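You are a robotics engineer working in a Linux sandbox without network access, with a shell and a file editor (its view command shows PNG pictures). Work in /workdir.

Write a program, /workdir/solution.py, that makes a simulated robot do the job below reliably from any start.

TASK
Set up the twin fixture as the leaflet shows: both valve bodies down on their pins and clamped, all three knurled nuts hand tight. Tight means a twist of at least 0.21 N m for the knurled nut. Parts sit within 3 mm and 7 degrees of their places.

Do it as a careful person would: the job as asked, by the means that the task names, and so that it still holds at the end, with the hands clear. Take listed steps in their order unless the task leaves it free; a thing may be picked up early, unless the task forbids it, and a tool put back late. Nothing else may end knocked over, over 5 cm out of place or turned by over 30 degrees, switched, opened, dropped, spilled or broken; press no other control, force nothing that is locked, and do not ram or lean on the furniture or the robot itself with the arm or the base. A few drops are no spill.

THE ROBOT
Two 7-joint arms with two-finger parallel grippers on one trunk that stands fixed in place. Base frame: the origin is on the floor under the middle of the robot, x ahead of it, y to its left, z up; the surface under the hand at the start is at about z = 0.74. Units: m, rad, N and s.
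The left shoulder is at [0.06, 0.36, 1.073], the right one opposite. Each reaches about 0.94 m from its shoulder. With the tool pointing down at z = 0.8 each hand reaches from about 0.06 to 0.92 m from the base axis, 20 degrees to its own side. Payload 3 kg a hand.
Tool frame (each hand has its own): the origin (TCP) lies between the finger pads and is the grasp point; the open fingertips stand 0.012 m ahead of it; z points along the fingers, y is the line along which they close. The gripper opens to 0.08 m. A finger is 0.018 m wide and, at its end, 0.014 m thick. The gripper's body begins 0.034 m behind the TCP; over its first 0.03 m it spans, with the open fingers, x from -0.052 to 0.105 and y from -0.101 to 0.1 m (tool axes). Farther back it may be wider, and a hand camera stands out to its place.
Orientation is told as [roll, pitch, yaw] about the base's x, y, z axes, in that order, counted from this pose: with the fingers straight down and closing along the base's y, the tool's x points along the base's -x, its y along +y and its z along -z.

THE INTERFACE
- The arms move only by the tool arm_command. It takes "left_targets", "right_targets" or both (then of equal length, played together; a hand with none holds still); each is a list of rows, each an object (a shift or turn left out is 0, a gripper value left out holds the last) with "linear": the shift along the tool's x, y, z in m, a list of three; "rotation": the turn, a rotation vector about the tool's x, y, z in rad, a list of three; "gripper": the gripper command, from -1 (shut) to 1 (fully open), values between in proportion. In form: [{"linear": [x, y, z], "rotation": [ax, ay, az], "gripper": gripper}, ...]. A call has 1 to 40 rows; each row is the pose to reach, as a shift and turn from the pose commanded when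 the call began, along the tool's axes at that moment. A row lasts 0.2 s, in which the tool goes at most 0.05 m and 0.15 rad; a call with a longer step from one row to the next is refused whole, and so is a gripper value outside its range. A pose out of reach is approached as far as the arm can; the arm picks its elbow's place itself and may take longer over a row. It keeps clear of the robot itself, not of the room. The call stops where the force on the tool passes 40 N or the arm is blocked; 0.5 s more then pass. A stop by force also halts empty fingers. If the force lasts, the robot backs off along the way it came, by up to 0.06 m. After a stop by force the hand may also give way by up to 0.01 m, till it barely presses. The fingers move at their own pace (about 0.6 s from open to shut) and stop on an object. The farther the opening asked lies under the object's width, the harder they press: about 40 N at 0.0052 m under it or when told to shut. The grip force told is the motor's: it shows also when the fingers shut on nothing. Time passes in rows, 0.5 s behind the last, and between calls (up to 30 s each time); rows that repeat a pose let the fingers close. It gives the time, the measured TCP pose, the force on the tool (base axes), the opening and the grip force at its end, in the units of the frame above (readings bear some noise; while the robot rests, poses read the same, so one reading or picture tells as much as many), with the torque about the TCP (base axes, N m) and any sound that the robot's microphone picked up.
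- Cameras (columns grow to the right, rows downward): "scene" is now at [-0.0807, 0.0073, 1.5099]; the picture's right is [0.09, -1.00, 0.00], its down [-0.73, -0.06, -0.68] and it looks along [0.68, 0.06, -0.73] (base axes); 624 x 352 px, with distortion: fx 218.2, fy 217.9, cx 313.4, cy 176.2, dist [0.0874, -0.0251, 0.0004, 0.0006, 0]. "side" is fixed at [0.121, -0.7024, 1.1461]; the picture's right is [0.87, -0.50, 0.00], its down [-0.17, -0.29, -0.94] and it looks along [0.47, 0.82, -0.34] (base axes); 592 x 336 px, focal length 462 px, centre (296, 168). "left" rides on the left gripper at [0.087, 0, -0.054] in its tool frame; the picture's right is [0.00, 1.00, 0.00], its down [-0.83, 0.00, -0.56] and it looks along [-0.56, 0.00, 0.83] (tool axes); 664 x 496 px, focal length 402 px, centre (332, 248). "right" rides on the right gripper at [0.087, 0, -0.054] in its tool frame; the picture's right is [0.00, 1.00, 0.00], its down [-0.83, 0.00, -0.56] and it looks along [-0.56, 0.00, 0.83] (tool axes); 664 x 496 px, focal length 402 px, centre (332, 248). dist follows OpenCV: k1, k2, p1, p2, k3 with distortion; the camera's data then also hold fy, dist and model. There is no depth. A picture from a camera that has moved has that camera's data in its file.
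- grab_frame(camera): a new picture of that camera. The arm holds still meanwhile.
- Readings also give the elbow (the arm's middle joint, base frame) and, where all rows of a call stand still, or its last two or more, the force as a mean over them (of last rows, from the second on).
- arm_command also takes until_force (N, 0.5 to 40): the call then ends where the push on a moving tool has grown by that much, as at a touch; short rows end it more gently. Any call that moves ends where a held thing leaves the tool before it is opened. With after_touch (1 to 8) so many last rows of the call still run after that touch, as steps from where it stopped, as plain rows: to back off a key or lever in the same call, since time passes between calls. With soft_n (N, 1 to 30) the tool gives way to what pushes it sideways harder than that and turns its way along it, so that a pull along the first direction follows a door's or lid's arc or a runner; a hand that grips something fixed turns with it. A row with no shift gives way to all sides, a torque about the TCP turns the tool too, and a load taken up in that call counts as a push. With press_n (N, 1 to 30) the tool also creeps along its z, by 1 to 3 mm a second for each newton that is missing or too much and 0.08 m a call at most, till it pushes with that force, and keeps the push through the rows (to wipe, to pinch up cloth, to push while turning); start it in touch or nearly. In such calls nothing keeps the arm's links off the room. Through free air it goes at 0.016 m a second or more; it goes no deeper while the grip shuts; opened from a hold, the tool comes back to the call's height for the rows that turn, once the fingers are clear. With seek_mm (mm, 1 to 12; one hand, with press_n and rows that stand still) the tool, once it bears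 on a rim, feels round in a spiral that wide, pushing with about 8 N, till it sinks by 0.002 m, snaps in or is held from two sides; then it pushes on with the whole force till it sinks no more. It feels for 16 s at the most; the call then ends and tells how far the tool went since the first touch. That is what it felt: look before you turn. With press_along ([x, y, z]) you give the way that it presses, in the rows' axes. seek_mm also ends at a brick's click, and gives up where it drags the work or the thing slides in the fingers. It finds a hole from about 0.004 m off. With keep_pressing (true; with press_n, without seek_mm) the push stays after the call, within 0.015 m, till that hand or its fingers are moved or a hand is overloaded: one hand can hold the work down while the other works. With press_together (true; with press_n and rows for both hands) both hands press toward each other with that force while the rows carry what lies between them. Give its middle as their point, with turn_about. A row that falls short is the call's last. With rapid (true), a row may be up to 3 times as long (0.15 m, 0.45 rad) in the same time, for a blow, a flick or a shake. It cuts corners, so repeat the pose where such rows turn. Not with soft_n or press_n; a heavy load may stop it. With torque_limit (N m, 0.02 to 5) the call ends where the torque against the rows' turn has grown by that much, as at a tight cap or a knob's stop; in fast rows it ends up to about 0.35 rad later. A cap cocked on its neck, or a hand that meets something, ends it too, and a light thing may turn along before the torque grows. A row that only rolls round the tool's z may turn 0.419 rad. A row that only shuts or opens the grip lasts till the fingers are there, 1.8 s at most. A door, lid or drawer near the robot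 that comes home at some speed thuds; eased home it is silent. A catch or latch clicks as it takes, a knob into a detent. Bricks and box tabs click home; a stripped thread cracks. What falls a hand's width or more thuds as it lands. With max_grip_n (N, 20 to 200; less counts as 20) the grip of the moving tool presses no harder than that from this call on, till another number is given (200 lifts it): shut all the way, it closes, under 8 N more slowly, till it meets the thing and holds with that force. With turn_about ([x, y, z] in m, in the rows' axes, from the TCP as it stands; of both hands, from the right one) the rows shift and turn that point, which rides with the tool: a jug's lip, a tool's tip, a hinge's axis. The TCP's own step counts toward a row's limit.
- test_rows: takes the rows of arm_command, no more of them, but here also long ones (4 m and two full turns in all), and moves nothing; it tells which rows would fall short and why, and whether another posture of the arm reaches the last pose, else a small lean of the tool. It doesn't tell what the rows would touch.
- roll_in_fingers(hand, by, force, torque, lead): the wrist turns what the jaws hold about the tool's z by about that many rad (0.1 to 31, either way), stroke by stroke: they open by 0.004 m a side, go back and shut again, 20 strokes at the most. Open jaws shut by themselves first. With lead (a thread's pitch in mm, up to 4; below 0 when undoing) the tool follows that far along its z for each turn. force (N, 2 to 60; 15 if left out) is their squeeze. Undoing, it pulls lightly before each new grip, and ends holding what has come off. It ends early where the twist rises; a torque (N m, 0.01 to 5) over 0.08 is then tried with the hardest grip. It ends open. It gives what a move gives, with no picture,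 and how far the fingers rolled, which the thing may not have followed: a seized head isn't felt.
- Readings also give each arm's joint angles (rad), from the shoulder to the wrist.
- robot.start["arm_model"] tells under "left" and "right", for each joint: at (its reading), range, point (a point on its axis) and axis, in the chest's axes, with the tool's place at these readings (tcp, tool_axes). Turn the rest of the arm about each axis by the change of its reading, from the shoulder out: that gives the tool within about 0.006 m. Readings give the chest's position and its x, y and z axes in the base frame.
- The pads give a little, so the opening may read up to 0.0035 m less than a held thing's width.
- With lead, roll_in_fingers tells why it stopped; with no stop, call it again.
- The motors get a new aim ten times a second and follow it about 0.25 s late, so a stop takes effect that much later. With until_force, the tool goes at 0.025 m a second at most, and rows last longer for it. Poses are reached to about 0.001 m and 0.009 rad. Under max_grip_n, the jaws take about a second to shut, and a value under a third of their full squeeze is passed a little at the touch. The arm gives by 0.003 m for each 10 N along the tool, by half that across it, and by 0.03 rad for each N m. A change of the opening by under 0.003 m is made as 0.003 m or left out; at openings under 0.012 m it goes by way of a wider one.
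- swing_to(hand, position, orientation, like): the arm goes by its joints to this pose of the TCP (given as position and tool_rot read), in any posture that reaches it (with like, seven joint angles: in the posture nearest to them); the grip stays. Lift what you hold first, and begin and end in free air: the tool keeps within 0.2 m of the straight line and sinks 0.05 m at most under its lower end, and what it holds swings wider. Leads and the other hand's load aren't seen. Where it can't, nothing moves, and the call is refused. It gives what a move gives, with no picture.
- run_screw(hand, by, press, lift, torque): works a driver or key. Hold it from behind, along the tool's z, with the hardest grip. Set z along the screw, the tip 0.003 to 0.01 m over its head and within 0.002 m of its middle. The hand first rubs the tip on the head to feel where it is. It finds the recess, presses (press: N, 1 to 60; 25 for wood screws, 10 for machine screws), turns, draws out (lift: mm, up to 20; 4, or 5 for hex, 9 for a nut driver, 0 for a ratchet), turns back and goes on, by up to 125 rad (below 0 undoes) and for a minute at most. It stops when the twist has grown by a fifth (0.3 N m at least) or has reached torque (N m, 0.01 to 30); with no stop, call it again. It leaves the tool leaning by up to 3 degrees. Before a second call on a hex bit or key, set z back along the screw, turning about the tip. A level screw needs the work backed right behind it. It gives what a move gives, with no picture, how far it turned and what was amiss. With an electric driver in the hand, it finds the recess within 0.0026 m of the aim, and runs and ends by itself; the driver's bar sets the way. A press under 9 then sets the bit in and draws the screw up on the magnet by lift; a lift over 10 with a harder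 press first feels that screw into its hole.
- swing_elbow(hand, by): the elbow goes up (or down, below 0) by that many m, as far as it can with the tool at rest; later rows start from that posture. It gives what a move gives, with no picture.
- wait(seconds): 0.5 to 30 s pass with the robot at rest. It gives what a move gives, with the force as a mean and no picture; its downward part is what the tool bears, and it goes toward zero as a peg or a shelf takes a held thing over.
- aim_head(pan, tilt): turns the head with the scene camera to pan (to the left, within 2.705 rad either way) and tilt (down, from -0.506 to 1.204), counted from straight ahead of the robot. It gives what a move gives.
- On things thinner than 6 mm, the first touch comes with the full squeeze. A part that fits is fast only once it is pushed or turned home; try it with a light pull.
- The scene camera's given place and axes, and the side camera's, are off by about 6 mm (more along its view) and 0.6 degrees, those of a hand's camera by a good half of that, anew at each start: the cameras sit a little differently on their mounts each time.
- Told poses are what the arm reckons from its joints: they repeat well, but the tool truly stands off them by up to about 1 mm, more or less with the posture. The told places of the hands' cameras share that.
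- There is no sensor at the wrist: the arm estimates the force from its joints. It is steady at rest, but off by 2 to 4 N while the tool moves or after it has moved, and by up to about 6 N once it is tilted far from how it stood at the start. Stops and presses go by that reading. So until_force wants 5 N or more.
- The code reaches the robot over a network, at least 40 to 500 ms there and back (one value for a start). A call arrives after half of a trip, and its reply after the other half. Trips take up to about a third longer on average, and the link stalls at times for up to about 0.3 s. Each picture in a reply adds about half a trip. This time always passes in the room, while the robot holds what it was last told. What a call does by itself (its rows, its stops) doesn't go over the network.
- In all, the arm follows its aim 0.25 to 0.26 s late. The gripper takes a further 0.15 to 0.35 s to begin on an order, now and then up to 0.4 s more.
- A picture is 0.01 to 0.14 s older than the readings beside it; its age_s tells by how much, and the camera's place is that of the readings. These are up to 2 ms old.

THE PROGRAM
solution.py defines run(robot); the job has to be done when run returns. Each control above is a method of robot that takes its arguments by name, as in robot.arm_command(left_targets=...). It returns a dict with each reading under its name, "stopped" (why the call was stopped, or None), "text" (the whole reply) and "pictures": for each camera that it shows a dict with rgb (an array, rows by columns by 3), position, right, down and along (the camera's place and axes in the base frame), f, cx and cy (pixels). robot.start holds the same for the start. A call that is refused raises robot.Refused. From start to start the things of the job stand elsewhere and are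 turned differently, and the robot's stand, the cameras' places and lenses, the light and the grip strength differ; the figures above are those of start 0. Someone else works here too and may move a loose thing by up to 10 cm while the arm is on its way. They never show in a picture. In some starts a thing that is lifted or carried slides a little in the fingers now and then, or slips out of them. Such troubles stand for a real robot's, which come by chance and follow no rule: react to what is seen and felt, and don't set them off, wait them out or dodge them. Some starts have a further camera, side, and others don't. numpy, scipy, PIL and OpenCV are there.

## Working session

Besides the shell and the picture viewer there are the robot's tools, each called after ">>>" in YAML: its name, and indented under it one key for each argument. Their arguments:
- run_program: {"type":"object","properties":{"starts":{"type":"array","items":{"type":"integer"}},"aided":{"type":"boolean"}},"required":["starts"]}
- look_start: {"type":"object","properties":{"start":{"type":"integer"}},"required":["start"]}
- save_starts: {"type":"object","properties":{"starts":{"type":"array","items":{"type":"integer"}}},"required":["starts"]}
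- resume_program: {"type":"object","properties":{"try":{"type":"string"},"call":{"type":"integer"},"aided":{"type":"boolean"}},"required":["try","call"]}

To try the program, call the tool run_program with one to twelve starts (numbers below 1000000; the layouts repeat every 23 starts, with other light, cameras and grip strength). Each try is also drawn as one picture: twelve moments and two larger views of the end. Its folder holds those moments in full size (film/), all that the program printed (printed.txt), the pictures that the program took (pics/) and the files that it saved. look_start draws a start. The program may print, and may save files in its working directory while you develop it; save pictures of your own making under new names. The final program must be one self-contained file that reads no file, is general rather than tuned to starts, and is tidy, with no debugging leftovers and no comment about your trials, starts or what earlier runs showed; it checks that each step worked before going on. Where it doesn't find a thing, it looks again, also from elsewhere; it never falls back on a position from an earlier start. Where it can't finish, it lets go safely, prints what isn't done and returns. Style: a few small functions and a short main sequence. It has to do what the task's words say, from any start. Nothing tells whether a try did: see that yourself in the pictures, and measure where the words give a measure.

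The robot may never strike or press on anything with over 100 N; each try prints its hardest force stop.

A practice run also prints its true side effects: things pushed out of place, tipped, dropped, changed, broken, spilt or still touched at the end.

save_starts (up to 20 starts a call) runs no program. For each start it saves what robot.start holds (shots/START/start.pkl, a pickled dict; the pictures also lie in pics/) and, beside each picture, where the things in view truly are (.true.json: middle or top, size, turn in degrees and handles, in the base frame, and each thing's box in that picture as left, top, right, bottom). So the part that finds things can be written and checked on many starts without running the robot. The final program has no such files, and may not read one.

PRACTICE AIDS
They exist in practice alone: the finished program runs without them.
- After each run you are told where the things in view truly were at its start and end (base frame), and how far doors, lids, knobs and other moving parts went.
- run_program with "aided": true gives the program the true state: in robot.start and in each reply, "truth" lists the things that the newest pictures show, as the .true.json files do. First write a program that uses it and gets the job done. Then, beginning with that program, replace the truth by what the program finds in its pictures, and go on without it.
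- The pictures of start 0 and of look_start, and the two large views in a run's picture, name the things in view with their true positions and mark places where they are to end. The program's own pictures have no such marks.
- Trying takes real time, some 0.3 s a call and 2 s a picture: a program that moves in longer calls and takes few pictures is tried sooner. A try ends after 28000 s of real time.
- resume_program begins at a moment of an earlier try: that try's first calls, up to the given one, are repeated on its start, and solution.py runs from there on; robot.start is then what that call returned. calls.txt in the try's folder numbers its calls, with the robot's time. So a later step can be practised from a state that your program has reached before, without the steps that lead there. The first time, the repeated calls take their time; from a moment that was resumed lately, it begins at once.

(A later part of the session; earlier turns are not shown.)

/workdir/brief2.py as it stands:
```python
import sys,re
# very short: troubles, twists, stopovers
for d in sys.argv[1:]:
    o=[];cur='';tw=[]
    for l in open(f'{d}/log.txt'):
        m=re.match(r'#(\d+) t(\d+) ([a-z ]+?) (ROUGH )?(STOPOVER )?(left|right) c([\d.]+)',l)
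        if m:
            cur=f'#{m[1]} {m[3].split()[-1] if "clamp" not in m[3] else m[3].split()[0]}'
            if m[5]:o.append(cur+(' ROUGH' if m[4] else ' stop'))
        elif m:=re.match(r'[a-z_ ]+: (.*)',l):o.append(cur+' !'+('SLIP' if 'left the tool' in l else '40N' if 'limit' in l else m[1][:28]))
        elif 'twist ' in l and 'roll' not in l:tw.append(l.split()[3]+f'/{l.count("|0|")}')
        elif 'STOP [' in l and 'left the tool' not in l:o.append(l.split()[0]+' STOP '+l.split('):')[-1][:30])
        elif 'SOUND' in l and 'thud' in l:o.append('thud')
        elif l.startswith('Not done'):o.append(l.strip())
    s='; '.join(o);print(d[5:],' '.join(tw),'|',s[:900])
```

```bash
cd /workdir && cat build.sh && wc -l src/* && cat src/a_core.py src/d_arm.py
```

```text
#!/bin/bash
# usage: build.sh dev/x.py  (dev build) | build.sh (final)
cd /workdir
if [ -z "$1" ]; then cat src/[a-f]_*.py > solution.py; else cat src/[a-f]_*.py dev/spy.py "$@" > solution.py; fi
python3 -m py_compile solution.py && wc -l solution.py
  229 src/a_core.py
  332 src/b_vision.py
  155 src/c_bench.py
  191 src/d_arm.py
  165 src/e_plan.py
  303 src/f_job.py
 1375 total
"""Sets up the twin fixture in the leaflet's order: pins, valve bodies, heel posts, clamps, washers, nuts.

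Parts are found by fitting their outlines in the hand cameras, which are first calibrated on the fixture's
holes. Poses are 4 x 4 matrices in the base frame; a part's own origin is the middle of its foot.
"""
from collections import namedtuple
from dataclasses import dataclass
from functools import cache, cached_property
from itertools import combinations, cycle, permutations, product

import cv2
import numpy as np
from scipy.ndimage import map_coordinates
from scipy.optimize import least_squares
from scipy.spatial.transform import Rotation

MM = 0.001
QUARTER = np.pi / 2
inv, norm = np.linalg.inv, np.linalg.norm


class Failed(Exception):
    """A step did not work out."""


# ---------------------------------------------------------------- poses

def shift(x=0.0, y=0.0, z=0.0):
    pose = np.eye(4)
    pose[:3, 3] = x, y, z
    return pose


def turn(x=0.0, y=0.0, z=0.0):
    pose = np.eye(4)
    pose[:3, :3] = cv2.Rodrigues(np.array([x, y, z], float))[0]
    return pose


def twist(six):
    return shift(*six[:3]) @ turn(*six[3:6])


def apply(pose, points):
    return points @ pose[:3, :3].T + pose[:3, 3]


def rotvec(pose):
    return Rotation.from_matrix(pose[:3, :3]).as_rotvec()


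def about(point, motion):
    return shift(*point) @ motion @ shift(*-np.asarray(point))


def raised(pose, height):
    return shift(z=height) @ pose


def heading(vector):
    return np.arctan2(vector[..., 1], vector[..., 0])


def apart(pose, other):
    """How far two poses are apart; a turn counts by what it does about 0.1 m from its axis."""
    return norm((pose - other) * [0.07, 0.07, 0.07, 1], axis=(-2, -1))


def wrap(angle):
    return (angle + np.pi) % (2 * np.pi) - np.pi


def spins(count):
    return np.array([turn(z=2 * np.pi * i / count) for i in range(count)])


SAME, DOWN = np.eye(4), turn(y=np.pi)


def tool_pose(point, yaw, pitch=0.0):
    """The tool at a point; a positive pitch raises its camera."""
    return shift(*point) @ turn(z=yaw) @ turn(y=pitch) @ DOWN


# ---------------------------------------------------------------- the things (sizes in mm)

def ring(diameter, z, x=0, y=0):
    angles = np.linspace(0, 2 * np.pi, 32, endpoint=False)
    return MM * np.c_[x + diameter / 2 * np.cos(angles), y + diameter / 2 * np.sin(angles), np.full(32, z)]


def lathe(*profile, y=0):
    return np.vstack([ring(*step, y=y) for step in profile])


def prism(width, *profile):
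    return MM * np.array([[x, y, z] for x, z in profile for y in (-width / 2, width / 2)])


def block(length, width, low, high):
    return prism(width, *product((-length / 2, length / 2), (low, high)))


def lattice(*axes):
    return MM * np.array(list(product(*axes)))


def bores(low, high, *holes):
    return [(ring(d, z, x, y), way) for d, x, y in holes for z, way in ((high, 1), (low, -1))]


FLIPPED, ON_END, ON_SIDE = turn(x=np.pi), turn(y=-QUARTER), turn(x=QUARTER)


@dataclass(eq=False)
class Kind:
    name: str
    solids: list                # convex pieces
    marks: list = ()            # flat outlines, each with the way it faces (+1 up, -1 down)
    grips: list = ()            # best first: the axis to close along, the width, the spot's x and z, its depth in the jaws
    entry: float = 0            # how far above its seat it first meets the fixture
    colour: str = ''
    hue: float = 0              # how far its edges show in hue rather than in brightness
    shiny: bool = False         # its sides mirror the bench, so only its marks show
    tumbles: tuple = ()         # the other ways it can lie than upright
    symmetry: int = 0           # like turns about its axis; 0 if round
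    reversible: bool = False    # both ends are alike

    def __post_init__(self):
        self.points = np.vstack(self.solids)
        self.cloud = lattice(*np.linspace(self.points.min(0), self.points.max(0), 6).T / MM)
        self.height = self.points[:, 2].max()
        self.middle = np.array([0, 0, self.height / 2])
        self.ways_up = [SAME] + [about(self.middle, FLIPPED) for rest in self.tumbles if rest is FLIPPED]


X, Y, Z = turn(z=QUARTER), SAME, turn(x=QUARTER)
PIN = Kind('locating pin',
           [lathe((5.6, 0), (7.9, 2.3), (7.9, 12)), lathe((17, 12), (17.9, 12.5), (17.9, 21.5), (17, 22)),
            lathe((7.9, 22), (7.9, 31.7), (5.6, 34))],
           grips=[(Y, 7.9, 0, 30, 7), (Y, 7.9, 0, 32, 7), (Y, 17.9, 0, 21, 8.5), (Y, 7.9, 0, 32, 9), (Z, 34, 4, 17, 6)],
           entry=12, colour='yellow', hue=0.75, tumbles=(ON_END,), reversible=True)
POST = Kind('heel post',
            [lathe((6.4, 0), (7.8, 1), (7.8, 12)), lathe((15.7, 12), (15.7, 41.8)), lathe((6, 42), (6, 47), (4, 49))],
            grips=[(Y, 15.7, 0, 32, 7), (Y, 15.7, 0, 32, 10), (Y, 15.7, 0, 31, 11.5), (Y, 15.7, 0, 20, 7), (Z, 49, 4, 24.5, 6)],
            entry=12, colour='red', tumbles=(ON_END,))
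BODY = Kind('valve body', [block(70, 50, 0, 20)],
            [(block(69.8, 49.8, 19.9, 19.9), 1)] + bores(0, 20, (8.6, -22, 0), (8.6, 22, 0), (12, 0, -12), (12, 0, 12)),
            grips=[(Y, 50, 0, 11, 7), (X, 70, 0, 11, 7), (Y, 50, 15, 11, 7)], entry=12, shiny=True, symmetry=2)
STRAP = Kind('strap clamp', [prism(25.6, (-35, 0), (-35, 12), (19, 12), (35, 5.2), (35, 0))],
             bores(0, 12, (9.4, 7, 0), (7, -23, 0)),
             grips=[(Y, 25.6, 0, 7, 7), (Y, 25.6, 0, 8, 10), (Y, 25.6, -24, 8, 8), (Y, 25.6, 20, 8, 8),
                    (X, 70, 0, 4, 9.5), (X, 70, 0, 4, 13), (Z, 12, -8, 6, 5)],
             entry=26, colour='blue', hue=0.5, tumbles=(FLIPPED, ON_SIDE, inv(ON_SIDE)), symmetry=1)
BRIDGE = Kind('bridge clamp', [block(47.7, 25.7, 5.2, 17), block(28.5, 25.7, 0, 5.2)],
              [(block(28.5, 25.7, 0, 0), -1)] + bores(0, 17, (9.4, 0, 0)),
              grips=[(Y, 25.7, 0, 11, 7.5), (Y, 25.7, 0, 11, 11), (Y, 25.7, 14, 11, 8), (X, 47.7, 0, 11, 7.5), (Z, 17, 0, 8.5, 5)],
              entry=31, colour='yellow', hue=0.5, tumbles=(FLIPPED, ON_SIDE, ON_END), symmetry=2)
WASHER = Kind('washer', [lathe((22.8, 0.4), (22.8, 4.6))], bores(0.6, 4.4, (9, 0, 0)),
              grips=[(Y, 22.8, 0, 2.5, 8), (Y, 22.8, 0, 2.5, 10.3), (Y, 22.8, 4, 2.5, 10.3)], entry=9, reversible=True)
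NUT = Kind('knurled nut', [lathe((18, 0), (18, 8)), lathe((29.6, 8.5), (29.6, 18.5))],
           [(ring(28.4, 19), 1), (ring(17.6, 0.2), -1)] + bores(1, 17.8, (7.8, 0, 0)),
           grips=[(Y, 29.6, 0, 13.5, 4.5), (Y, 29.6, 0, 13.5, 8), (Y, 29.6, 0, 13.5, 11), (Z, 18.5, 0, 9.2, 7), (Y, 29.6, 0, 10.5, 11)],
           entry=2, colour='dark', tumbles=(FLIPPED, ON_END))
KINDS = (PIN, BODY, POST, BRIDGE, STRAP, WASHER, NUT)

# The fixture's origin is the middle of its top; its y runs along the studs.
HOLES = [(8.3, 0, y) for y in (-134, -72, -28, 28, 72, 134)]
SCREWS = [(12.8, x, y) for x in (-40, 40) for y in (-148, 148)]
STUDS = (-104, 0, 104)
PLATE = Kind('fixture', [block(112, 324, -20, 0)] + [lathe((9, 0), (9, 56), y=y) for y in STUDS],
             [(ring(d, 0, x, y), 1) for d, x, y in HOLES + SCREWS], shiny=True)

# The edges where the open fingers' black pads meet their white backs, in the tool's frame.
TIPS = Kind('fingertips', [block(18, 108, -6, 12)],
            [(edge * [1, side, 1], -1) for edge in (lattice([9.2], [49.2], (-4, 8)), lattice((-5, 7), [48], [-6])) for side in (-1, 1)],
            shiny=True)

# The leaflet's steps: each part with its seat on the fixture (y, z and turn).
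STEPS = ([(PIN, y, -12, 0) for y in (-72, -28, 28, 72)] + [(BODY, y, 10, QUARTER) for y in (-50.6, 50.6)]
         + [(POST, y, -12, 0) for y in (-134, 134)]
         + [(BRIDGE, 0, 25, QUARTER), (STRAP, -111, 30, QUARTER), (STRAP, 111, 30, -QUARTER)]
         + [(WASHER, y, 42, 0) for y in STUDS] + [(NUT, y, 47, 0) for y in STUDS])

# A washer is let go on its stud and a nut is set on the stud's tip, so far above their seats.
LET_GO = {WASHER: 5 * MM, NUT: 7.8 * MM}

# The leaflet leans back from the front edge of its foot; the washers wait on a board's pegs.
LEAFLET = [apply(shift(x * MM), block(10, 432, 0, min(8 + 1.75 * x, 265))) for x in range(2, 200, 10)]
PEGS = (-60, 0, 60)
BOARD = [block(62, 196, 0, 12)] + [lathe((20, 0), (20, 20.5), y=y) for y in PEGS]


@dataclass(eq=False)
class Part:
    kind: Kind
    pose: np.ndarray
    score: float = 1.0

    @property
    def middle(self):
        return apply(self.pose, self.kind.middle)

    @property
    def solids(self):
        return [apply(self.pose, solid) for solid in self.kind.solids]

    @property
    def foot(self):
        return np.r_[self.middle[:2], apply(self.pose, self.kind.points)[:, 2].min()]

    def distance(self, other):
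        return norm(self.middle - other.middle)

    def lean(self, other):
        """The angle between the two poses, as far as it shows."""
        axes = (self.pose[:3, :3] * other.pose[:3, :3]).sum(0)
        upward = abs(axes[2]) if self.kind.reversible else axes[2]
        forward = (1, axes[0], abs(axes[0]))[self.kind.symmetry]
        return np.arccos(np.clip(min(upward, forward), -1, 1))

    def matches(self, other, distance=4 * MM, angle=0.3):
        return self.kind is other.kind and self.distance(other) < distance and self.lean(other) < angle


def resting(kind, attitude, point):
    """The pose of a part that lies on a level top with its middle over the point."""
    pose = attitude @ shift(*-kind.middle)
    return shift(point[0], point[1], point[2] - apply(pose, kind.points)[:, 2].min()) @ pose


# ---------------------------------------------------------------- the arms

OPEN = 80 * MM
FINGER = np.vstack([lattice((-9, 0, 9), ys, [z]) for ys, z in (((0, 7, 14), 12), ([17], -6), ([20], -18), ([27], -34))])
HAND = np.vstack([lattice(np.linspace(-16, 16, 4), np.linspace(-102, 102, 15), [-34]),
                  lattice((-27, 27), np.linspace(-102, 102, 15), (-45, -70, -95)),
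                  lattice((-52, -40), (-30, -15, 0, 15, 30), (-41, -61, -81)),
                  lattice((45, 65, 85), (-45, -30, -15, 0, 15, 30, 45), [-44]),
                  lattice([95], (-45, -30, -15, 0, 15, 30, 45), [-49]),
                  lattice([106], (-45, -30, -15, 0, 15, 30, 45), (-66, -85)),
                  ring(176, -110)[::2], ring(176, -135)[::2]])
UPPER_ARM, FOREARM, WRIST, WRIST_OFFSET, WRIST_RADIUS = 0.327, 0.393, 0.207, 0.088, 0.075
ASIDES = (SAME, shift(-0.16), shift(-0.08), shift(-0.02, 0.07), shift(-0.02, -0.07))      # of a way's corners
READINGS = ('position', 'tool_rot', 'width', 'wrist_torque')


def yaw_of(poses):
    return heading(poses[..., 1]) - QUARTER


def gaps(poses, points, heights):
    """For each pose, the least height of its points above the map."""
    world = points @ poses[..., :3, :3].swapaxes(-1, -2) + poses[..., None, :3, 3]
    return (world[..., 2] - heights[cells(world)]).min(-1)


class Hand:
    """An arm with its gripper and camera."""

    def __init__(self, robot, name):
        self.robot, self.name, self.side = robot, name, 1 if name == 'left' else -1
        self.shoulder = robot.start['chest position'] + np.array([0.06, 0.36 * self.side, 0])
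        self.home = tool_pose((0.35, 0.58 * self.side, 1.08), 0)
        self.calibration, self.shunned = Calibration(SAME, SAME), []
        self.note(robot.start)
        slide = (inv(self.pose @ CAMERA) @ camera_pose(robot.start['pictures'][name]))[2, 3]
        self.told_camera = CAMERA @ shift(z=slide if abs(slide) > MM else 0)        # less than that is the readings' noise

    def note(self, reply):
        """Takes in a reply's readings; gives the reason if the call was stopped."""
        position, angles, self.width, self.torque = (reply[f'{self.name}_{key}'] for key in READINGS)
        attitude = turn(*Rotation.from_euler('xyz', angles).as_rotvec())
        self.pose = self.reading = self.calibration.base @ shift(*position) @ attitude @ DOWN
        return reply['stopped']

    def look(self):
        picture = self.robot.grab_frame(camera=self.name)['pictures'][self.name]
        view = View(picture, camera_pose(picture) @ inv(self.told_camera), self.width, self.calibration)
        self.pose = view.tool
        return view

    def calibrate(self, mount, base, views, fixture):
        self.calibration, self.pose = Calibration(mount, base), base @ inv(self.calibration.base) @ self.pose
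        for view in views:
            view.correct(self.calibration)
        self.calibration.bench_colour = bench_colour(views, fixture)

    def holds(self, width):
        return -3.5 * MM < self.width - width < 1.5 * MM

    # What the arm can do

    def bearing(self, poses):
        """The yaw at which the wrist's roll is in the middle of its range."""
        return heading(poses[..., :3, 3] - self.shoulder) - self.side * np.pi / 4

    def wrist(self, poses):
        """The places of the last joint and of the forearm's end."""
        along = poses[..., :3, 2]
        joint = poses[..., :3, 3] - WRIST * along
        across = np.cross(along, np.cross(self.shoulder - joint, along))
        return joint, joint + WRIST_OFFSET * across / norm(across, axis=-1, keepdims=True)

    def stretch(self, poses):
        return norm(self.wrist(poses)[1] - self.shoulder, axis=-1)

    def strain(self, poses):
        """How awkward the poses are for this arm; infinite where it can't take them."""
        stretch, lean = self.stretch(poses), np.arccos(np.clip(-poses[..., 2, 2], -1, 1))
        roll = abs(wrap(yaw_of(poses) - self.bearing(poses)))
        able = (stretch > 0.22) & (stretch < 0.715) & (lean < 1.15) & (roll < 2.6)
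        able &= (abs(poses[..., 2, 1]) < 0.45) & (self.side * poses[..., 1, 3] > -0.28)
        for pose in self.shunned:
            able &= apart(poses, pose) > 0.025
        cost = 3 * lean * (1 + lean) + ((roll + 0.5 * lean) / 2.2) ** 4 + 2500 * np.maximum(stretch - 0.68, 0) ** 2
        return np.where(able, cost + 6 * self.bent_back(poses), np.inf)

    def bent_back(self, poses):
        """Whether the wrist has to bend outward from the forearm to about its limit."""
        line = self.wrist(poses)[1] - self.shoulder
        length = norm(line, axis=-1)
        forearm = np.arccos(np.minimum((FOREARM ** 2 + length ** 2 - UPPER_ARM ** 2) / (2 * FOREARM * length), 1))
        return np.arccos((line * poses[..., :3, 2]).sum(-1) / length) < forearm - 0.33

    def room(self, poses, openings, finger_map, maps):
        """How far the fingers, and the rest of the hand, are above what lies under them."""
        finger = FINGER + np.multiply.outer(openings, [0, 0.5, 0])[..., None, :]
        wrist = np.stack(self.wrist(poses), -2)
        wrist = (wrist[..., 2] - WRIST_RADIUS - maps.wide[cells(wrist)]).min(-1)
        return (gaps(poses, np.concatenate([finger, finger * [1, -1, 1]], -2), finger_map),
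                np.minimum(gaps(poses, HAND, maps.roomy), wrist))

    def reaches(self, *corners):
        rows = self.rows(self.sweep([self.pose, *corners], 0.2, 0.6))
        return 'fall short' not in self.robot.test_rows(**rows)['text']

    # Moves

    def sweep(self, corners, step, angle=0.13):
        """The poses along straight lines between the corners, with the wrist's roll kept in its range."""
        def state(pose):
            yaw = self.bearing(pose) + wrap(yaw_of(pose) - self.bearing(pose))
            return np.r_[pose[:3, 3], yaw, rotvec(turn(z=-yaw) @ pose @ DOWN)]

        poses = []
        for start, end in zip(map(state, corners), map(state, corners[1:])):
            way = end - start
            count = int(max(norm(way[:3]) / step, (abs(way[3]) + norm(way[4:])) / angle)) + 1
            poses += [shift(*s[:3]) @ turn(z=s[3]) @ turn(*s[4:]) @ DOWN for s in np.linspace(start, end, count + 1)[1:]]
        return poses

    def rows(self, poses, opening=None):
        grip = {} if opening is None else {'gripper': float(np.clip(2 * opening / OPEN - 1, -1, 1))}
        rows, turned = [], np.zeros(3)
        for step in inv(self.pose) @ np.array(poses):
            short = rotvec(step)
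            turned = min(short, short * (1 - 2 * np.pi / max(norm(short), 1e-9)), key=lambda way: norm(way - turned))
            rows.append({'linear': step[:3, 3].tolist(), 'rotation': turned.tolist(), **grip})
        return {f'{self.name}_targets': rows}

    def play(self, poses, opening=None, **options):
        """Plays a row for each pose; gives the reason if the arm was stopped."""
        for first in range(0, len(poses), 40):
            some = poses[first:first + 40]
            stopped = self.note(self.robot.arm_command(**self.rows(some, opening), **options))
            if stopped or apart(self.reading, some[-1]) > 10 * MM:
                return stopped or 'the arm fell short'
            if apart(self.reading, some[-1]) < 2.5 * MM:
                self.pose = some[-1]
        return None

    def move(self, *corners, opening=None, step=0.045):
        """Goes through free air."""
        stopped = self.play(self.sweep([self.pose, *corners], step), opening)
        if stopped:
            raise Failed(stopped)

    def feel(self, *corners, step=2 * MM, force=8):
        """Goes slowly; tells whether it stopped at a touch."""
        return bool(self.play(self.sweep([self.pose, *corners], step), until_force=force))

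    def grip(self, opening):
        self.play([self.pose], opening, max_grip_n=40)

    def unwind(self):
        """Swings the parked arm into the posture that is most like its first, away from its joints' ends."""
        first = list(self.robot.start[f'{self.name}_joint angles'])
        return not self.note(self.robot.swing_to(hand=self.name, position=self.home[:3, 3].tolist(), orientation=[0, 0, 0], like=first))

    def route(self, corners, maps, load, opening):
        """The cost and the poses of a way that climbs over things in ramps; a load is kept low and over bare bench."""
        poses = np.array([corners[0], *self.sweep(corners, 14 * MM, 0.064)])
        gap, under = np.min(self.room(poses, opening, maps.roomy, maps), 0), cells(poses[:, :3, 3])
        if load is None:
            lift, toll = np.maximum(20 * MM - gap, 0), 0
        else:
            lift = 12 * MM - np.minimum(gap, gaps(poses, load, maps.roomy))
            toll = 2 * (maps.roomy[under] - maps.roomy.min()) + 0.03 * maps.brink[under] + 0.5 * (poses[:, 2, 3] + lift - maps.roomy.min())
        way = np.r_[0, np.cumsum(norm(np.diff(poses[:, :2, 3], axis=0), axis=1))]
        poses[:, 2, 3] = (poses[:, 2, 3] + lift - np.maximum(abs(way - way[:, None]) - 15 * MM, 0)).max(1)
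        return (0.02 + toll + (self.stretch(poses) > 0.715)) @ np.gradient(way) + 0.1 * poses[:, 2, 3].max(), poses

    def travel(self, end, maps, load=None, opening=None):
        """Goes up, over and down to a pose, round things where that pays; a load is carried gently."""
        ways = ([self.pose, first @ self.pose, last @ end, end] for first, last in product(ASIDES[:2 if load is None else None], repeat=2))
        routes = (self.route(corners, maps, load, max(self.width, opening or 0)) for corners in ways)
        poses = min(routes, key=lambda route: route[0])[1]
        if load is None:
            self.move(*poses[::2], poses[-1], end, opening=opening)
        else:
            self.move(*poses, end, step=21 * MM)

    def lookout(self, point, distance, pitch, yaw):
        """The pose from which the camera looks at a point, or as near to that as the arm reaches."""
        pose = tool_pose(point, yaw * self.side, pitch) @ shift(*-apply(CAMERA, np.array([0, 0, distance])))
        inward = (self.shoulder - point) * [1, 1, 0]
        while self.stretch(pose) > 0.69:
            pose = shift(*5 * MM * inward / norm(inward)) @ pose
        return pose
```

```bash
cd /workdir && cat src/f_job.py
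```

```text
# ---------------------------------------------------------------- handling a part

HOVER = 60 * MM
PITCH = 1.25                                # mm, of the studs' thread
SNUG, TIGHT, AMPLE = 0.22, 0.25, 0.46       # N m: to run a nut down to, to accept with a margin, to stop at
PECKS = [SAME] * 2 + [shift(radius * MM * np.sin(angle), radius * MM * np.cos(angle)) @ turn(z=0.017 * np.sin(2 * angle))
                      for radius, angle in product((0.8, 1.7), np.radians((180, 0, 120, 300, 240, 60)))]


def locate(bench, hand, part, half_hidden):
    """Looks at a part from close by and gives it as it truly lies; one that is half hidden needn't show."""
    view = hand.look()
    offsets = lattice(range(-6, 7, 3), range(-6, 7, 3), [0])
    seeds = [Part(part.kind, shift(*offset) @ part.pose @ way) for offset, way in product(offsets, part.kind.ways_up)]
    for found in vote([view], [bench.sightings(view, seeds)]):
        if any(found.matches(seed, 6 * MM) for seed in seeds):
            bench.forget(part)
            bench.add(found)
            if found.lean(part) > QUARTER:
                raise Failed('it lies the other way up')
            return found
    if not half_hidden:
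        raise Failed('it is not where it was seen')
    return part


def in_hand(view, kind, held):
    """Where a part sits in the fingers, in which it may have slid, and whether it shows there at all."""
    axes, expected = turn(z=yaw_of(view.tool)), Part(kind, view.tool @ held)
    part = Part(kind, *fit([view], kind, expected.pose, (MM, 0.4 * MM, 0.3 * MM, 0.01, 0.02, 0.01), axes))
    if part.score < 0.55 or not part.matches(expected, 1.2 * MM, 0.04):
        slides = [shift(z=-down * MM) @ view.tool @ turn(y=tilt) @ held for down, tilt in product((0, 3, 6), (-0.15, 0, 0.15))]
        fits = [Part(kind, *fit([view], kind, pose, (0.5 * MM, 0.4 * MM, 3 * MM, 0.01, 0.1, 0.01), axes)) for pose in slides]
        part = max([part] + [slid for slid in fits if slid.score > 0.55], key=lambda other: other.score - 20 * other.distance(expected))
    return inv(view.tool) @ part.pose if part.score > 0.4 else held, part.score > 0.3


def seated(view, seat):
    part = Part(seat.kind, *fit([view], seat.kind, seat.pose, (2 * MM, 2 * MM, 0.4 * MM, 0.01, 0.01, 0.03), reaches=(6, 3, 2)))
    return view.sees(seat.middle) and part.score > 0.45 and part.matches(seat, 2.5 * MM, 0.1)


def pick(bench, move):
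    """Takes a part; gives the tool's pose where it did."""
    hand = move.hand
    hand.travel(raised(move.take, HOVER), bench.heights(), opening=move.width + 30 * MM)
    part = locate(bench, hand, move.part, move.part.score > 0.4 and (move.rough or bench.on_fixture(move.part)))
    take = min(part.pose @ variants(part.kind, 180) @ inv(move.held), key=lambda pose: apart(pose, move.take))
    if apart(take, move.take) > 3 * MM and np.isinf(crowding(hand, raised(take, 2.5 * MM), move.width, bench.heights(without=part))):
        raise Failed('something is in the way')
    hand.move(raised(take, 40 * MM), opening=move.width + PLAY)
    if hand.feel(take, step=5 * MM) and not move.rough:
        raise Failed('the fingers met something')
    hand.grip(0)
    if move.rough and hand.width > 4 * MM:
        move.width = hand.width
    if not hand.holds(move.width):
        raise Failed('the grip missed')
    bench.forget(part)
    return take


def put(bench, move, give, entry):
    """Brings the held part down where the tool's pose says, feeling round for its seat if need be."""
    hand, kind, held, goal = move.hand, move.part.kind, move.held, give @ move.held
    hand.travel(raised(give, entry + 12 * MM), bench.heights(), apply(held, kind.cloud))
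    for count, peck in enumerate(PECKS if entry else PECKS[:1]):
        held, shows = (held, True) if move.rough else in_hand(hand.look(), kind, held)
        if entry and not shows and (count or kind is NUT):
            raise Failed('it has slid too far in the fingers')
        give = about(goal[:3, 3], peck) @ goal @ inv(held)
        hand.feel(raised(give, hand.pose[2, 3] - give[2, 3]), raised(give, -3 * MM))
        if not hand.holds(move.width):
            raise Failed('it slipped out of the fingers')
        if hand.reading[2, 3] < give[2, 3] + 2.5 * MM:
            return
        hand.move(raised(hand.pose, 5 * MM))
    raise Failed('it would not go down')


def let_go(hand):
    hand.grip(hand.width + PLAY)
    hand.move(raised(hand.pose, HOVER), step=20 * MM)


def run_down(hand):
    """Spins the nut between the fingers till it bears."""
    for _ in range(4):
        if hand.note(hand.robot.roll_in_fingers(hand=hand.name, by=31, torque=SNUG, lead=PITCH)):
            return


def twist_after(hand, roll):
    """Rolls the wrist a little and gives the twist that it then feels."""
    hand.move(hand.pose @ turn(z=roll))
    return hand.torque[2]


def nip_up(hand, width):
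    """Turns the nut with the whole grip, stroke by stroke; gives the most twist that it bore over five steps."""
    most = 0.0
    for back in (-0.05, -0.1, -0.1):
        idle = np.mean([twist_after(hand, back) for _ in range(8)])
        hand.grip(0)
        felt = [0.0] * 4
        while most < AMPLE and len(felt) < 24 and hand.holds(width):
            felt.append(twist_after(hand, 0.04) - idle)
            most = max(most, np.mean(felt[-5:]))
        hand.grip(width + PLAY)
        if most >= AMPLE:
            break
    return most


def carry(bench, move, final):
    """Takes a part to its goal; if that fails it is laid back where it was."""
    hand, kind = move.hand, move.part.kind
    take = pick(bench, move)
    try:
        put(bench, move, move.give, final * kind.entry * MM)
    except Failed:
        if hand.holds(move.width):
            hand.shunned.append(move.give)
            put(bench, move, take, 0)
        raise
    if not final:
        bench.add(move.goal)
    elif kind is NUT:
        run_down(hand)
    let_go(hand)


# ---------------------------------------------------------------- the job

TOUR = ((0.47, 0.5, 0.3), (0.7, 0.48, 0.2), (0.7, 0.17, 0.2), (0.47, 0.15, 0.3))     # x, y to the arm's side, pitch
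CLOSE_UPS = ((-0.35, 0), (0.05, 0.8), (0.3, -0.3), (0.05, -1.5))                      # pitch, yaw
PLATE_TOP = 0.76


class Job:
    def __init__(self, robot):
        self.hands, self.errors = [Hand(robot, 'left'), Hand(robot, 'right')], (Failed, ValueError, robot.Refused)
        self.hand, self.bench, self.placed, self.mishaps, self.asides = self.hands[0], None, [], [], cycle((0, 0.03, 0.06))

    def persist(self, tries, step, *arguments):
        """Repeats a step till it tells that it worked."""
        for _ in range(tries):
            try:
                if step(*arguments):
                    return True
            except self.errors as why:
                print(f'{step.__name__}: {why}')
        return False

    def go(self, hand, pose):
        """Takes an empty hand to a pose, or as far above it as clears the bench."""
        if self.bench is None:
            hand.move(pose, opening=OPEN)
        else:
            maps = self.bench.heights()
            hand.travel(raised(pose, max(20 * MM - min(hand.room(pose, OPEN, maps.roomy, maps)), 0)), maps, opening=OPEN)

    def park(self, hand):
        if apart(hand.pose, hand.home) > 0.01:
            self.go(hand, hand.home)
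        return True

    def use(self, hand):
        """Gets the other arm out of this one's way."""
        self.hand = hand
        self.park(self.hands[hand is self.hands[0]])

    def visit(self, hand, poses):
        """Takes a picture from each pose."""
        self.use(hand)
        views = []
        for pose in poses:
            self.go(hand, pose)
            views.append(hand.look())
        return views

    def tour(self, aside):
        """Each hand's pictures of its half of the bench."""
        return {hand: self.visit(hand, [tool_pose((x - aside, (y - aside) * hand.side, 1.1), 0, pitch) for x, y, pitch in TOUR])
                for hand in self.hands}

    def survey(self):
        """Finds the fixture, calibrates both cameras on it and maps the bench."""
        aside = next(self.asides)
        views = self.tour(aside)
        plate, holes = max((find_plate(view, PLATE_TOP) for view in sum(views.values(), [])), key=lambda entry: entry[1])
        if holes < 5:
            raise Failed('the fixture is not in sight')
        found = {}
        for hand in reversed(self.hands):
            point = plate[:3, 3] + [0, 0.03 * hand.side, 0]
            views[hand] += self.visit(hand, [hand.lookout(point, 0.265 + aside, *angles) for angles in CLOSE_UPS])
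            found[hand] = solve_mount(views[hand], plate)
        fixture = found[self.hands[0]][1]
        for hand, (mount, plate) in found.items():
            hand.calibrate(mount, fixture @ inv(plate), views[hand], fixture)
        self.bench = Bench(fixture, sum(views.values(), []), self.placed)
        return True

    def search(self, seat, kind, points):
        """Looks for a missing part round these points, then all over the bench; tells whether the seat is filled."""
        for point in points:
            if self.bench.lacks(kind):
                hand = min(self.hands, key=lambda hand: norm(point - hand.shoulder) - 0.15 * (hand is self.hand))
                views = self.visit(hand, [hand.lookout(np.r_[point[:2], PLATE_TOP], 0.26, 0.35, yaw) for yaw in (0.5, -0.5, -1.5)])
                if sum(seated(view, seat) for view in views) > 1:
                    return True
                self.bench.notice_stray(views, kind)
                self.bench.notice(views)
        if self.bench.lacks(kind):
            self.bench = Bench(self.bench.fixture, sum(self.tour(next(self.asides)).values(), []), self.placed)
        return False

    def choose(self, goal):
        """The next move toward a seat that the arm is known to be able to make, if there is one."""
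        def troubles(part):
            return sum(part.matches(other, 15 * MM) for other in self.mishaps)

        parts = sorted(self.bench.of(goal.kind), key=lambda part: (troubles(part), part.middle[1]))
        parts = [part for part in parts if self.bench.on_fixture(part) and troubles(part) < 3] or parts
        stubborn = [part for part in parts[:1] if troubles(part) % 3 == 2]
        while move := rough_move(self.bench, self.hands, stubborn) or next_move(self.bench, self.hands, parts, goal):
            hand, way = move.hand, [raised(move.take, HOVER), move.take, raised(move.take, HOVER), raised(move.give, HOVER), move.give]
            self.use(hand)
            if hand.reaches(*way) or self.park(hand) and self.persist(1, hand.unwind) and hand.reaches(*way):
                break
            hand.shunned.append(move.give if hand.reaches(*way[:2]) else move.take)
        return move

    def recover(self, move, seat):
        """Sets down what the hand still holds and finds out where the part is."""
        hand = move.hand
        self.mishaps.append(move.part)
        hand.shunned.append(move.take)
        self.bench.forget(move.part)
        if hand.holds(move.width):
            hand.feel(raised(hand.pose, -0.2), step=5 * MM)
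        let_go(hand)
        return self.search(seat, move.part.kind, [hand.pose[:3, 3], seat.middle])

    def install(self, seat):
        """Makes one move toward a seat; tells whether the seat is filled."""
        goal, parts = Part(seat.kind, raised(seat.pose, LET_GO.get(seat.kind, 0))), self.bench.of(seat.kind)
        move = self.choose(goal)
        if move is None:
            for hand in self.hands:
                hand.shunned.clear()
            self.bench.forget(*parts)
            return self.search(seat, seat.kind, [part.middle for part in parts + [seat]])
        try:
            carry(self.bench, move, move.goal is goal)
        except self.errors as why:
            print(f'{move.part.kind.name}: {why}')
            return self.recover(move, seat)
        if move.goal is not goal:
            return False
        return seated(move.hand.look(), seat) or self.search(seat, seat.kind, [seat.middle]) or self.bench.lacks(seat.kind)

    def tighten(self, seat):
        """Tightens a nut that has been run down; tells whether it is tight."""
        maps = self.bench.heights(without=seat)
        move = link(self.hands, seat, seat, lambda hand, place: grips(hand, place, maps), True)
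        if np.isinf(move.cost):
            raise Failed('the nut is out of reach')
        hand = move.hand
        self.use(hand)
        hand.travel(raised(move.take, 30 * MM), self.bench.heights(), opening=move.width + PLAY)
        hand.feel(move.take, step=5 * MM)
        try:
            tight = nip_up(hand, move.width) >= TIGHT
            if not tight:
                run_down(hand)
        finally:
            let_go(hand)
        return tight and seated(hand.look(), seat)

    def set_up(self):
        """Does the leaflet's steps in their order; tells how that went."""
        if not self.persist(3, self.survey):
            return 'Not done: the fixture and the leaflet were not found.'
        seats = [Part(kind, self.bench.fixture @ shift(0, y * MM, z * MM) @ turn(z=yaw)) for kind, y, z, yaw in STEPS]
        for seat in seats:
            if not self.persist(16, self.install, seat):
                return 'Not done, still to be seated: ' + ', '.join(left.kind.name for left in seats[len(self.placed):])
            self.placed.append(seat)
        for hand in self.hands:
            hand.shunned.clear()
        loose = sum(not self.persist(4, self.tighten, seat) for seat in seats if seat.kind is NUT)
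        return f'Not done: {loose} of the nuts did not come tight.' if loose else 'Done: all parts are seated and the nuts are tight.'


def run(robot):
    job = Job(robot)
    print(job.set_up())
    for hand in job.hands:
        job.persist(2, job.park, hand)
```

```bash
cd /workdir && ls runs | tail -30 && python3 brief2.py runs/019_* 2>&1 | head -80 && cat dev/spy.py dev/full.py
```

```text
017_start20
017_start21
017_start22
017_start3
017_start5
017_start8
018_start0
018_start11
018_start12
018_start14
018_start16
018_start18
018_start20
018_start21
018_start22
018_start3
018_start5
018_start8
019_start100
019_start101
019_start102
019_start103
019_start104
019_start105
019_start106
019_start107
019_start108
019_start109
019_start110
019_start111
019_start100 0.43/3 0.47/2 0.46/1 | 
019_start101 0.35/3 0.30/3 0.38/3 | 
019_start102 0.37/3 0.31/3 0.29/3 | #36 pin !the grip missed; #50 pin !SLIP; #92 pin stop; #116 pin stop; #129 pin !SLIP
019_start103 0.47/1 0.47/1 0.46/1 | #72 pin stop; #145 bridge !SLIP; #265 nut stop
019_start104 0.39/3 0.40/3 0.37/3 | 
019_start105 0.35/3 0.35/3 0.40/3 | #74 pin ROUGH; #74 pin !the grip missed; #88 pin ROUGH; #99 pin stop
019_start106 0.55/3 0.48/1 0.51/1 | 
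019_start107 0.46/2 0.48/2 0.46/2 | #173 STOP  the force on the tool passed ; #169 strap !the fingers met something
019_start108 0.49/1 0.52/3 0.49/1 | #80 pin stop; #158 bridge !SLIP; #198 strap !SLIP; #213 strap stop; #251 washer !SLIP; #290 washer !SLIP; #350 nut stop
019_start109 0.47/1 0.47/2 0.40/3 | #36 pin stop; #75 pin stop; #178 strap stop; #284 nut stop
019_start110 0.36/3 0.26/3 0.39/3 | #36 pin !it would not go down; #97 pin !it would not go down; #158 pin !it would not go down; #222 pin !it would not go down; #299 pin !it would not go down; #356 pin stop; #356 pin !it would not go down; #380 pin !it would not go down; #443 pin !it would not go down; #506 pin !it would not go down; #569 pin !it would not go down; #626 pin stop; #626 pin !the fingers met something; #639 pin !it would not go down; #702 pin !it would not go down; #759 pin ROUGH; #769 pin ROUGH; #769 pin !the grip missed; #783 pin !it would not go down; #886 pin stop; #898 pin stop; #953 pin ROUGH; #963 pin stop; #975 pin !it would not go down; #1036 pin !the grip missed; #1050 pin !the grip missed; #1151 post !something is in the way; #1162 post !something is in the way; #1173 post ROUGH; #1173 post !something is in the way; #1184 post !something is in the way; #1195 post !it would not go down; #1257 post 
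019_start111 0.39/3 0.30/3 0.25/3 0.35/3 | #48 pin !it is not where it was seen; #83 pin stop; #183 strap stop; #234 washer stop


# ---- DEV ONLY
import pickle, time, traceback, zlib, base64
np.set_printoptions(suppress=True, linewidth=200, precision=1)
class Spy:
    def __init__(s, robot):
        s.r = robot; s.start = robot.start; s.Refused = robot.Refused; s.n = 0; s.clock = 0; s.f = open('texts.txt', 'w'); s.truth = []; s.pics = 0; s.tw = []
    def __getattr__(s, name):
        def f(**kw):
            s.n += 1
            o = getattr(s.r, name)(**kw)
            s.last = o; s.clock = o.get('clock', s.clock); s.truth = o.get('truth', s.truth)
            opts = {k: (len(v) if k.endswith('targets') else v) for k, v in kw.items()}
            s.f.write(f'#{s.n} {name} {opts}\n{o["text"]}\n'); s.f.flush()
            h = 'left' if 'left_targets' in kw or kw.get('hand') == 'left' else 'right'
            if name == 'arm_command': s.tw.append('|%.0f|' % o[h + '_finger_force'] if 'max_grip_n' in kw else '%.0f' % (100 * o[h + '_wrist_torque'][2]))
            if name == 'roll_in_fingers': say('   roll', np.array(o[h + '_position']) * 1e3, o.get('fingers rolled'), o.get('strokes'), o['stopped'])
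            elif name == 'test_rows' and 'fall short' in o['text']: say('   test:', o['text'][:200])
            elif o['stopped'] and 'as was asked' not in o['stopped']: say('   STOP', np.array(o[h + '_position']) * 1e3, o[h + '_width'], o['stopped'])
            for k in o:
                if 'sound' in k or 'heard' in k: say('   SOUND', k, o[k])
            return o
        return f
def six(p): return np.r_[p[:3, 3] * 1000, np.degrees(rotvec(p))]
LOG = open('log.txt', 'w'); real_print = print
def print(*a):
    real_print(*a, file=LOG, flush=True)
    if str(a[0]).startswith(('Done', 'Not done')): real_print(*a)
def say(*a): print(f'#{SPY.n} t{SPY.clock:.0f}', *a)
def desc(h, p): return f'({p[0,3]:.3f},{p[1,3]:.3f},{p[2,3]-.74:.3f}) y{np.degrees(wrap(yaw_of(p))):.0f} p{np.degrees(np.arctan2(p[2,0],-p[2,2])):.0f} st{h.stretch(p):.3f} w{wrap(yaw_of(p)-h.bearing(p)):.1f}'
def true_near(part):
    T = [t for t in SPY.truth if part.kind.name.split()[-1] in t['name'] and part.kind.name.split()[0] in t['name'] and norm(np.array(t['centre']) - part.middle) < 0.03]
    return ' true ' + str([((np.array(t['centre']) - part.middle) * 1e3, t.get('yaw'), t.get('tilt')) for t in T]) if T else ''
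def hook(name, after=None, before=None, owner=None):
    old = getattr(owner, name) if owner else globals()[name]
    def new(*a, **k):
        if before: before(*a, **k)
        r = old(*a, **k)
        if after: after(r, *a, **k)
        return r
    new.__name__ = name
    setattr(owner, name, new) if owner else globals().__setitem__(name, new)
def dump_state(job):
    B = job.bench; pk = lambda L: [(KINDS.index(p.kind), p.pose, p.score) for p in L]
    d = dict(B.__dict__, dbg=None, loose=pk(B.loose), placed=pk(B.placed), cal=[(h.calibration.mount, h.calibration.base, h.calibration.bench_colour) for h in job.hands])
    open(f'state_{SPY.n:04d}.b64', 'wb').write(base64.b64encode(zlib.compress(pickle.dumps(d))))
hook('carry', before=lambda b, m, final: say(f'{m.part.kind.name} {"" if final else "ROUGH STOPOVER " if m.rough else "STOPOVER "}{m.hand.name} c{m.cost:.1f} w{m.width*1e3:.0f}', desc(m.hand, m.take), '->', desc(m.hand, m.give)))
hook('locate', lambda r, b, h, p, hh: say('   located' if r is not p else '   UNSEEN', (r.middle - p.middle) * 1e3, f'{np.degrees(r.lean(p)):.1f}deg sc {r.score:.2f}', 'loose', len(b.loose), true_near(r)))
hook('in_hand', lambda R, v, k, held: (r := R[0]) is None or say('   in hand', (Part(k, v.tool @ r).middle - Part(k, v.tool @ held).middle) * 1e3, np.degrees(rotvec(r @ inv(held))), f'sc {fit([v], k, v.tool @ r, (0,) * 6, reaches=(2,))[1]:.2f} w {v.width*1e3:.1f}', true_near(Part(k, v.tool @ r))))
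hook('seated', lambda r, v, s: say('   seated', r, *(lambda p, sc: ((p[:3, 3] - s.pose[:3, 3]) * 1e3, round(sc, 2)))(*fit([v], s.kind, s.pose, (2 * MM, 2 * MM, 0.4 * MM, 0.01, 0.01, 0.03), reaches=(6, 3, 2))), true_near(s)))
hook('feel', lambda r, h, *c, **k: (len(c) > 1 or r) and say('   feel', r, (h.reading[:3, 3] - c[-1][:3, 3]) * 1e3 - [0, 0, 3 * (len(c) > 1)], 'F', SPY.last[h.name + '_force']), owner=Hand)
hook('choose', before=lambda j, g: dump_state(j), owner=Job)
hook('search', lambda r, j, s, k, p: say('   search ->', r, [(p.middle * 1e3, round(float(p.score), 2), round(p.pose[2, 2])) for p in j.bench.of(k)], 'TRUE', [(t['centre'], t.get('tilt')) for t in SPY.truth if k.name in t['name']]), owner=Job)
hook('survey', lambda r, j, *a: say('survey', six(j.bench.fixture), [six(h.calibration.mount) for h in j.hands], six(j.hands[1].calibration.base), 'leaflet', len(j.bench.leaflet), [(k.name[:4], len(j.bench.of(k))) for k in KINDS]), owner=Job)
hook('notice_stray', lambda r, b, v, k: say('   stray', [(apply(inv(b.fixture), P[0].middle) * 1e3, round(float(P[0].score), 2), round(np.degrees(np.arccos(np.clip(P[0].pose[2, 2], -1, 1))))) for P in [[p] for p in b.of(k)] if P]), owner=Bench)
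hook('nip_up', lambda r, h, w: say(f'   twist {r:.2f}', ' '.join(SPY.tw)), before=lambda h, w: setattr(SPY, 'tw', []))
real_run = run
def run(robot):
    global SPY
    SPY = Spy(robot)
    try: real_run(SPY)
    finally: say('end')
```

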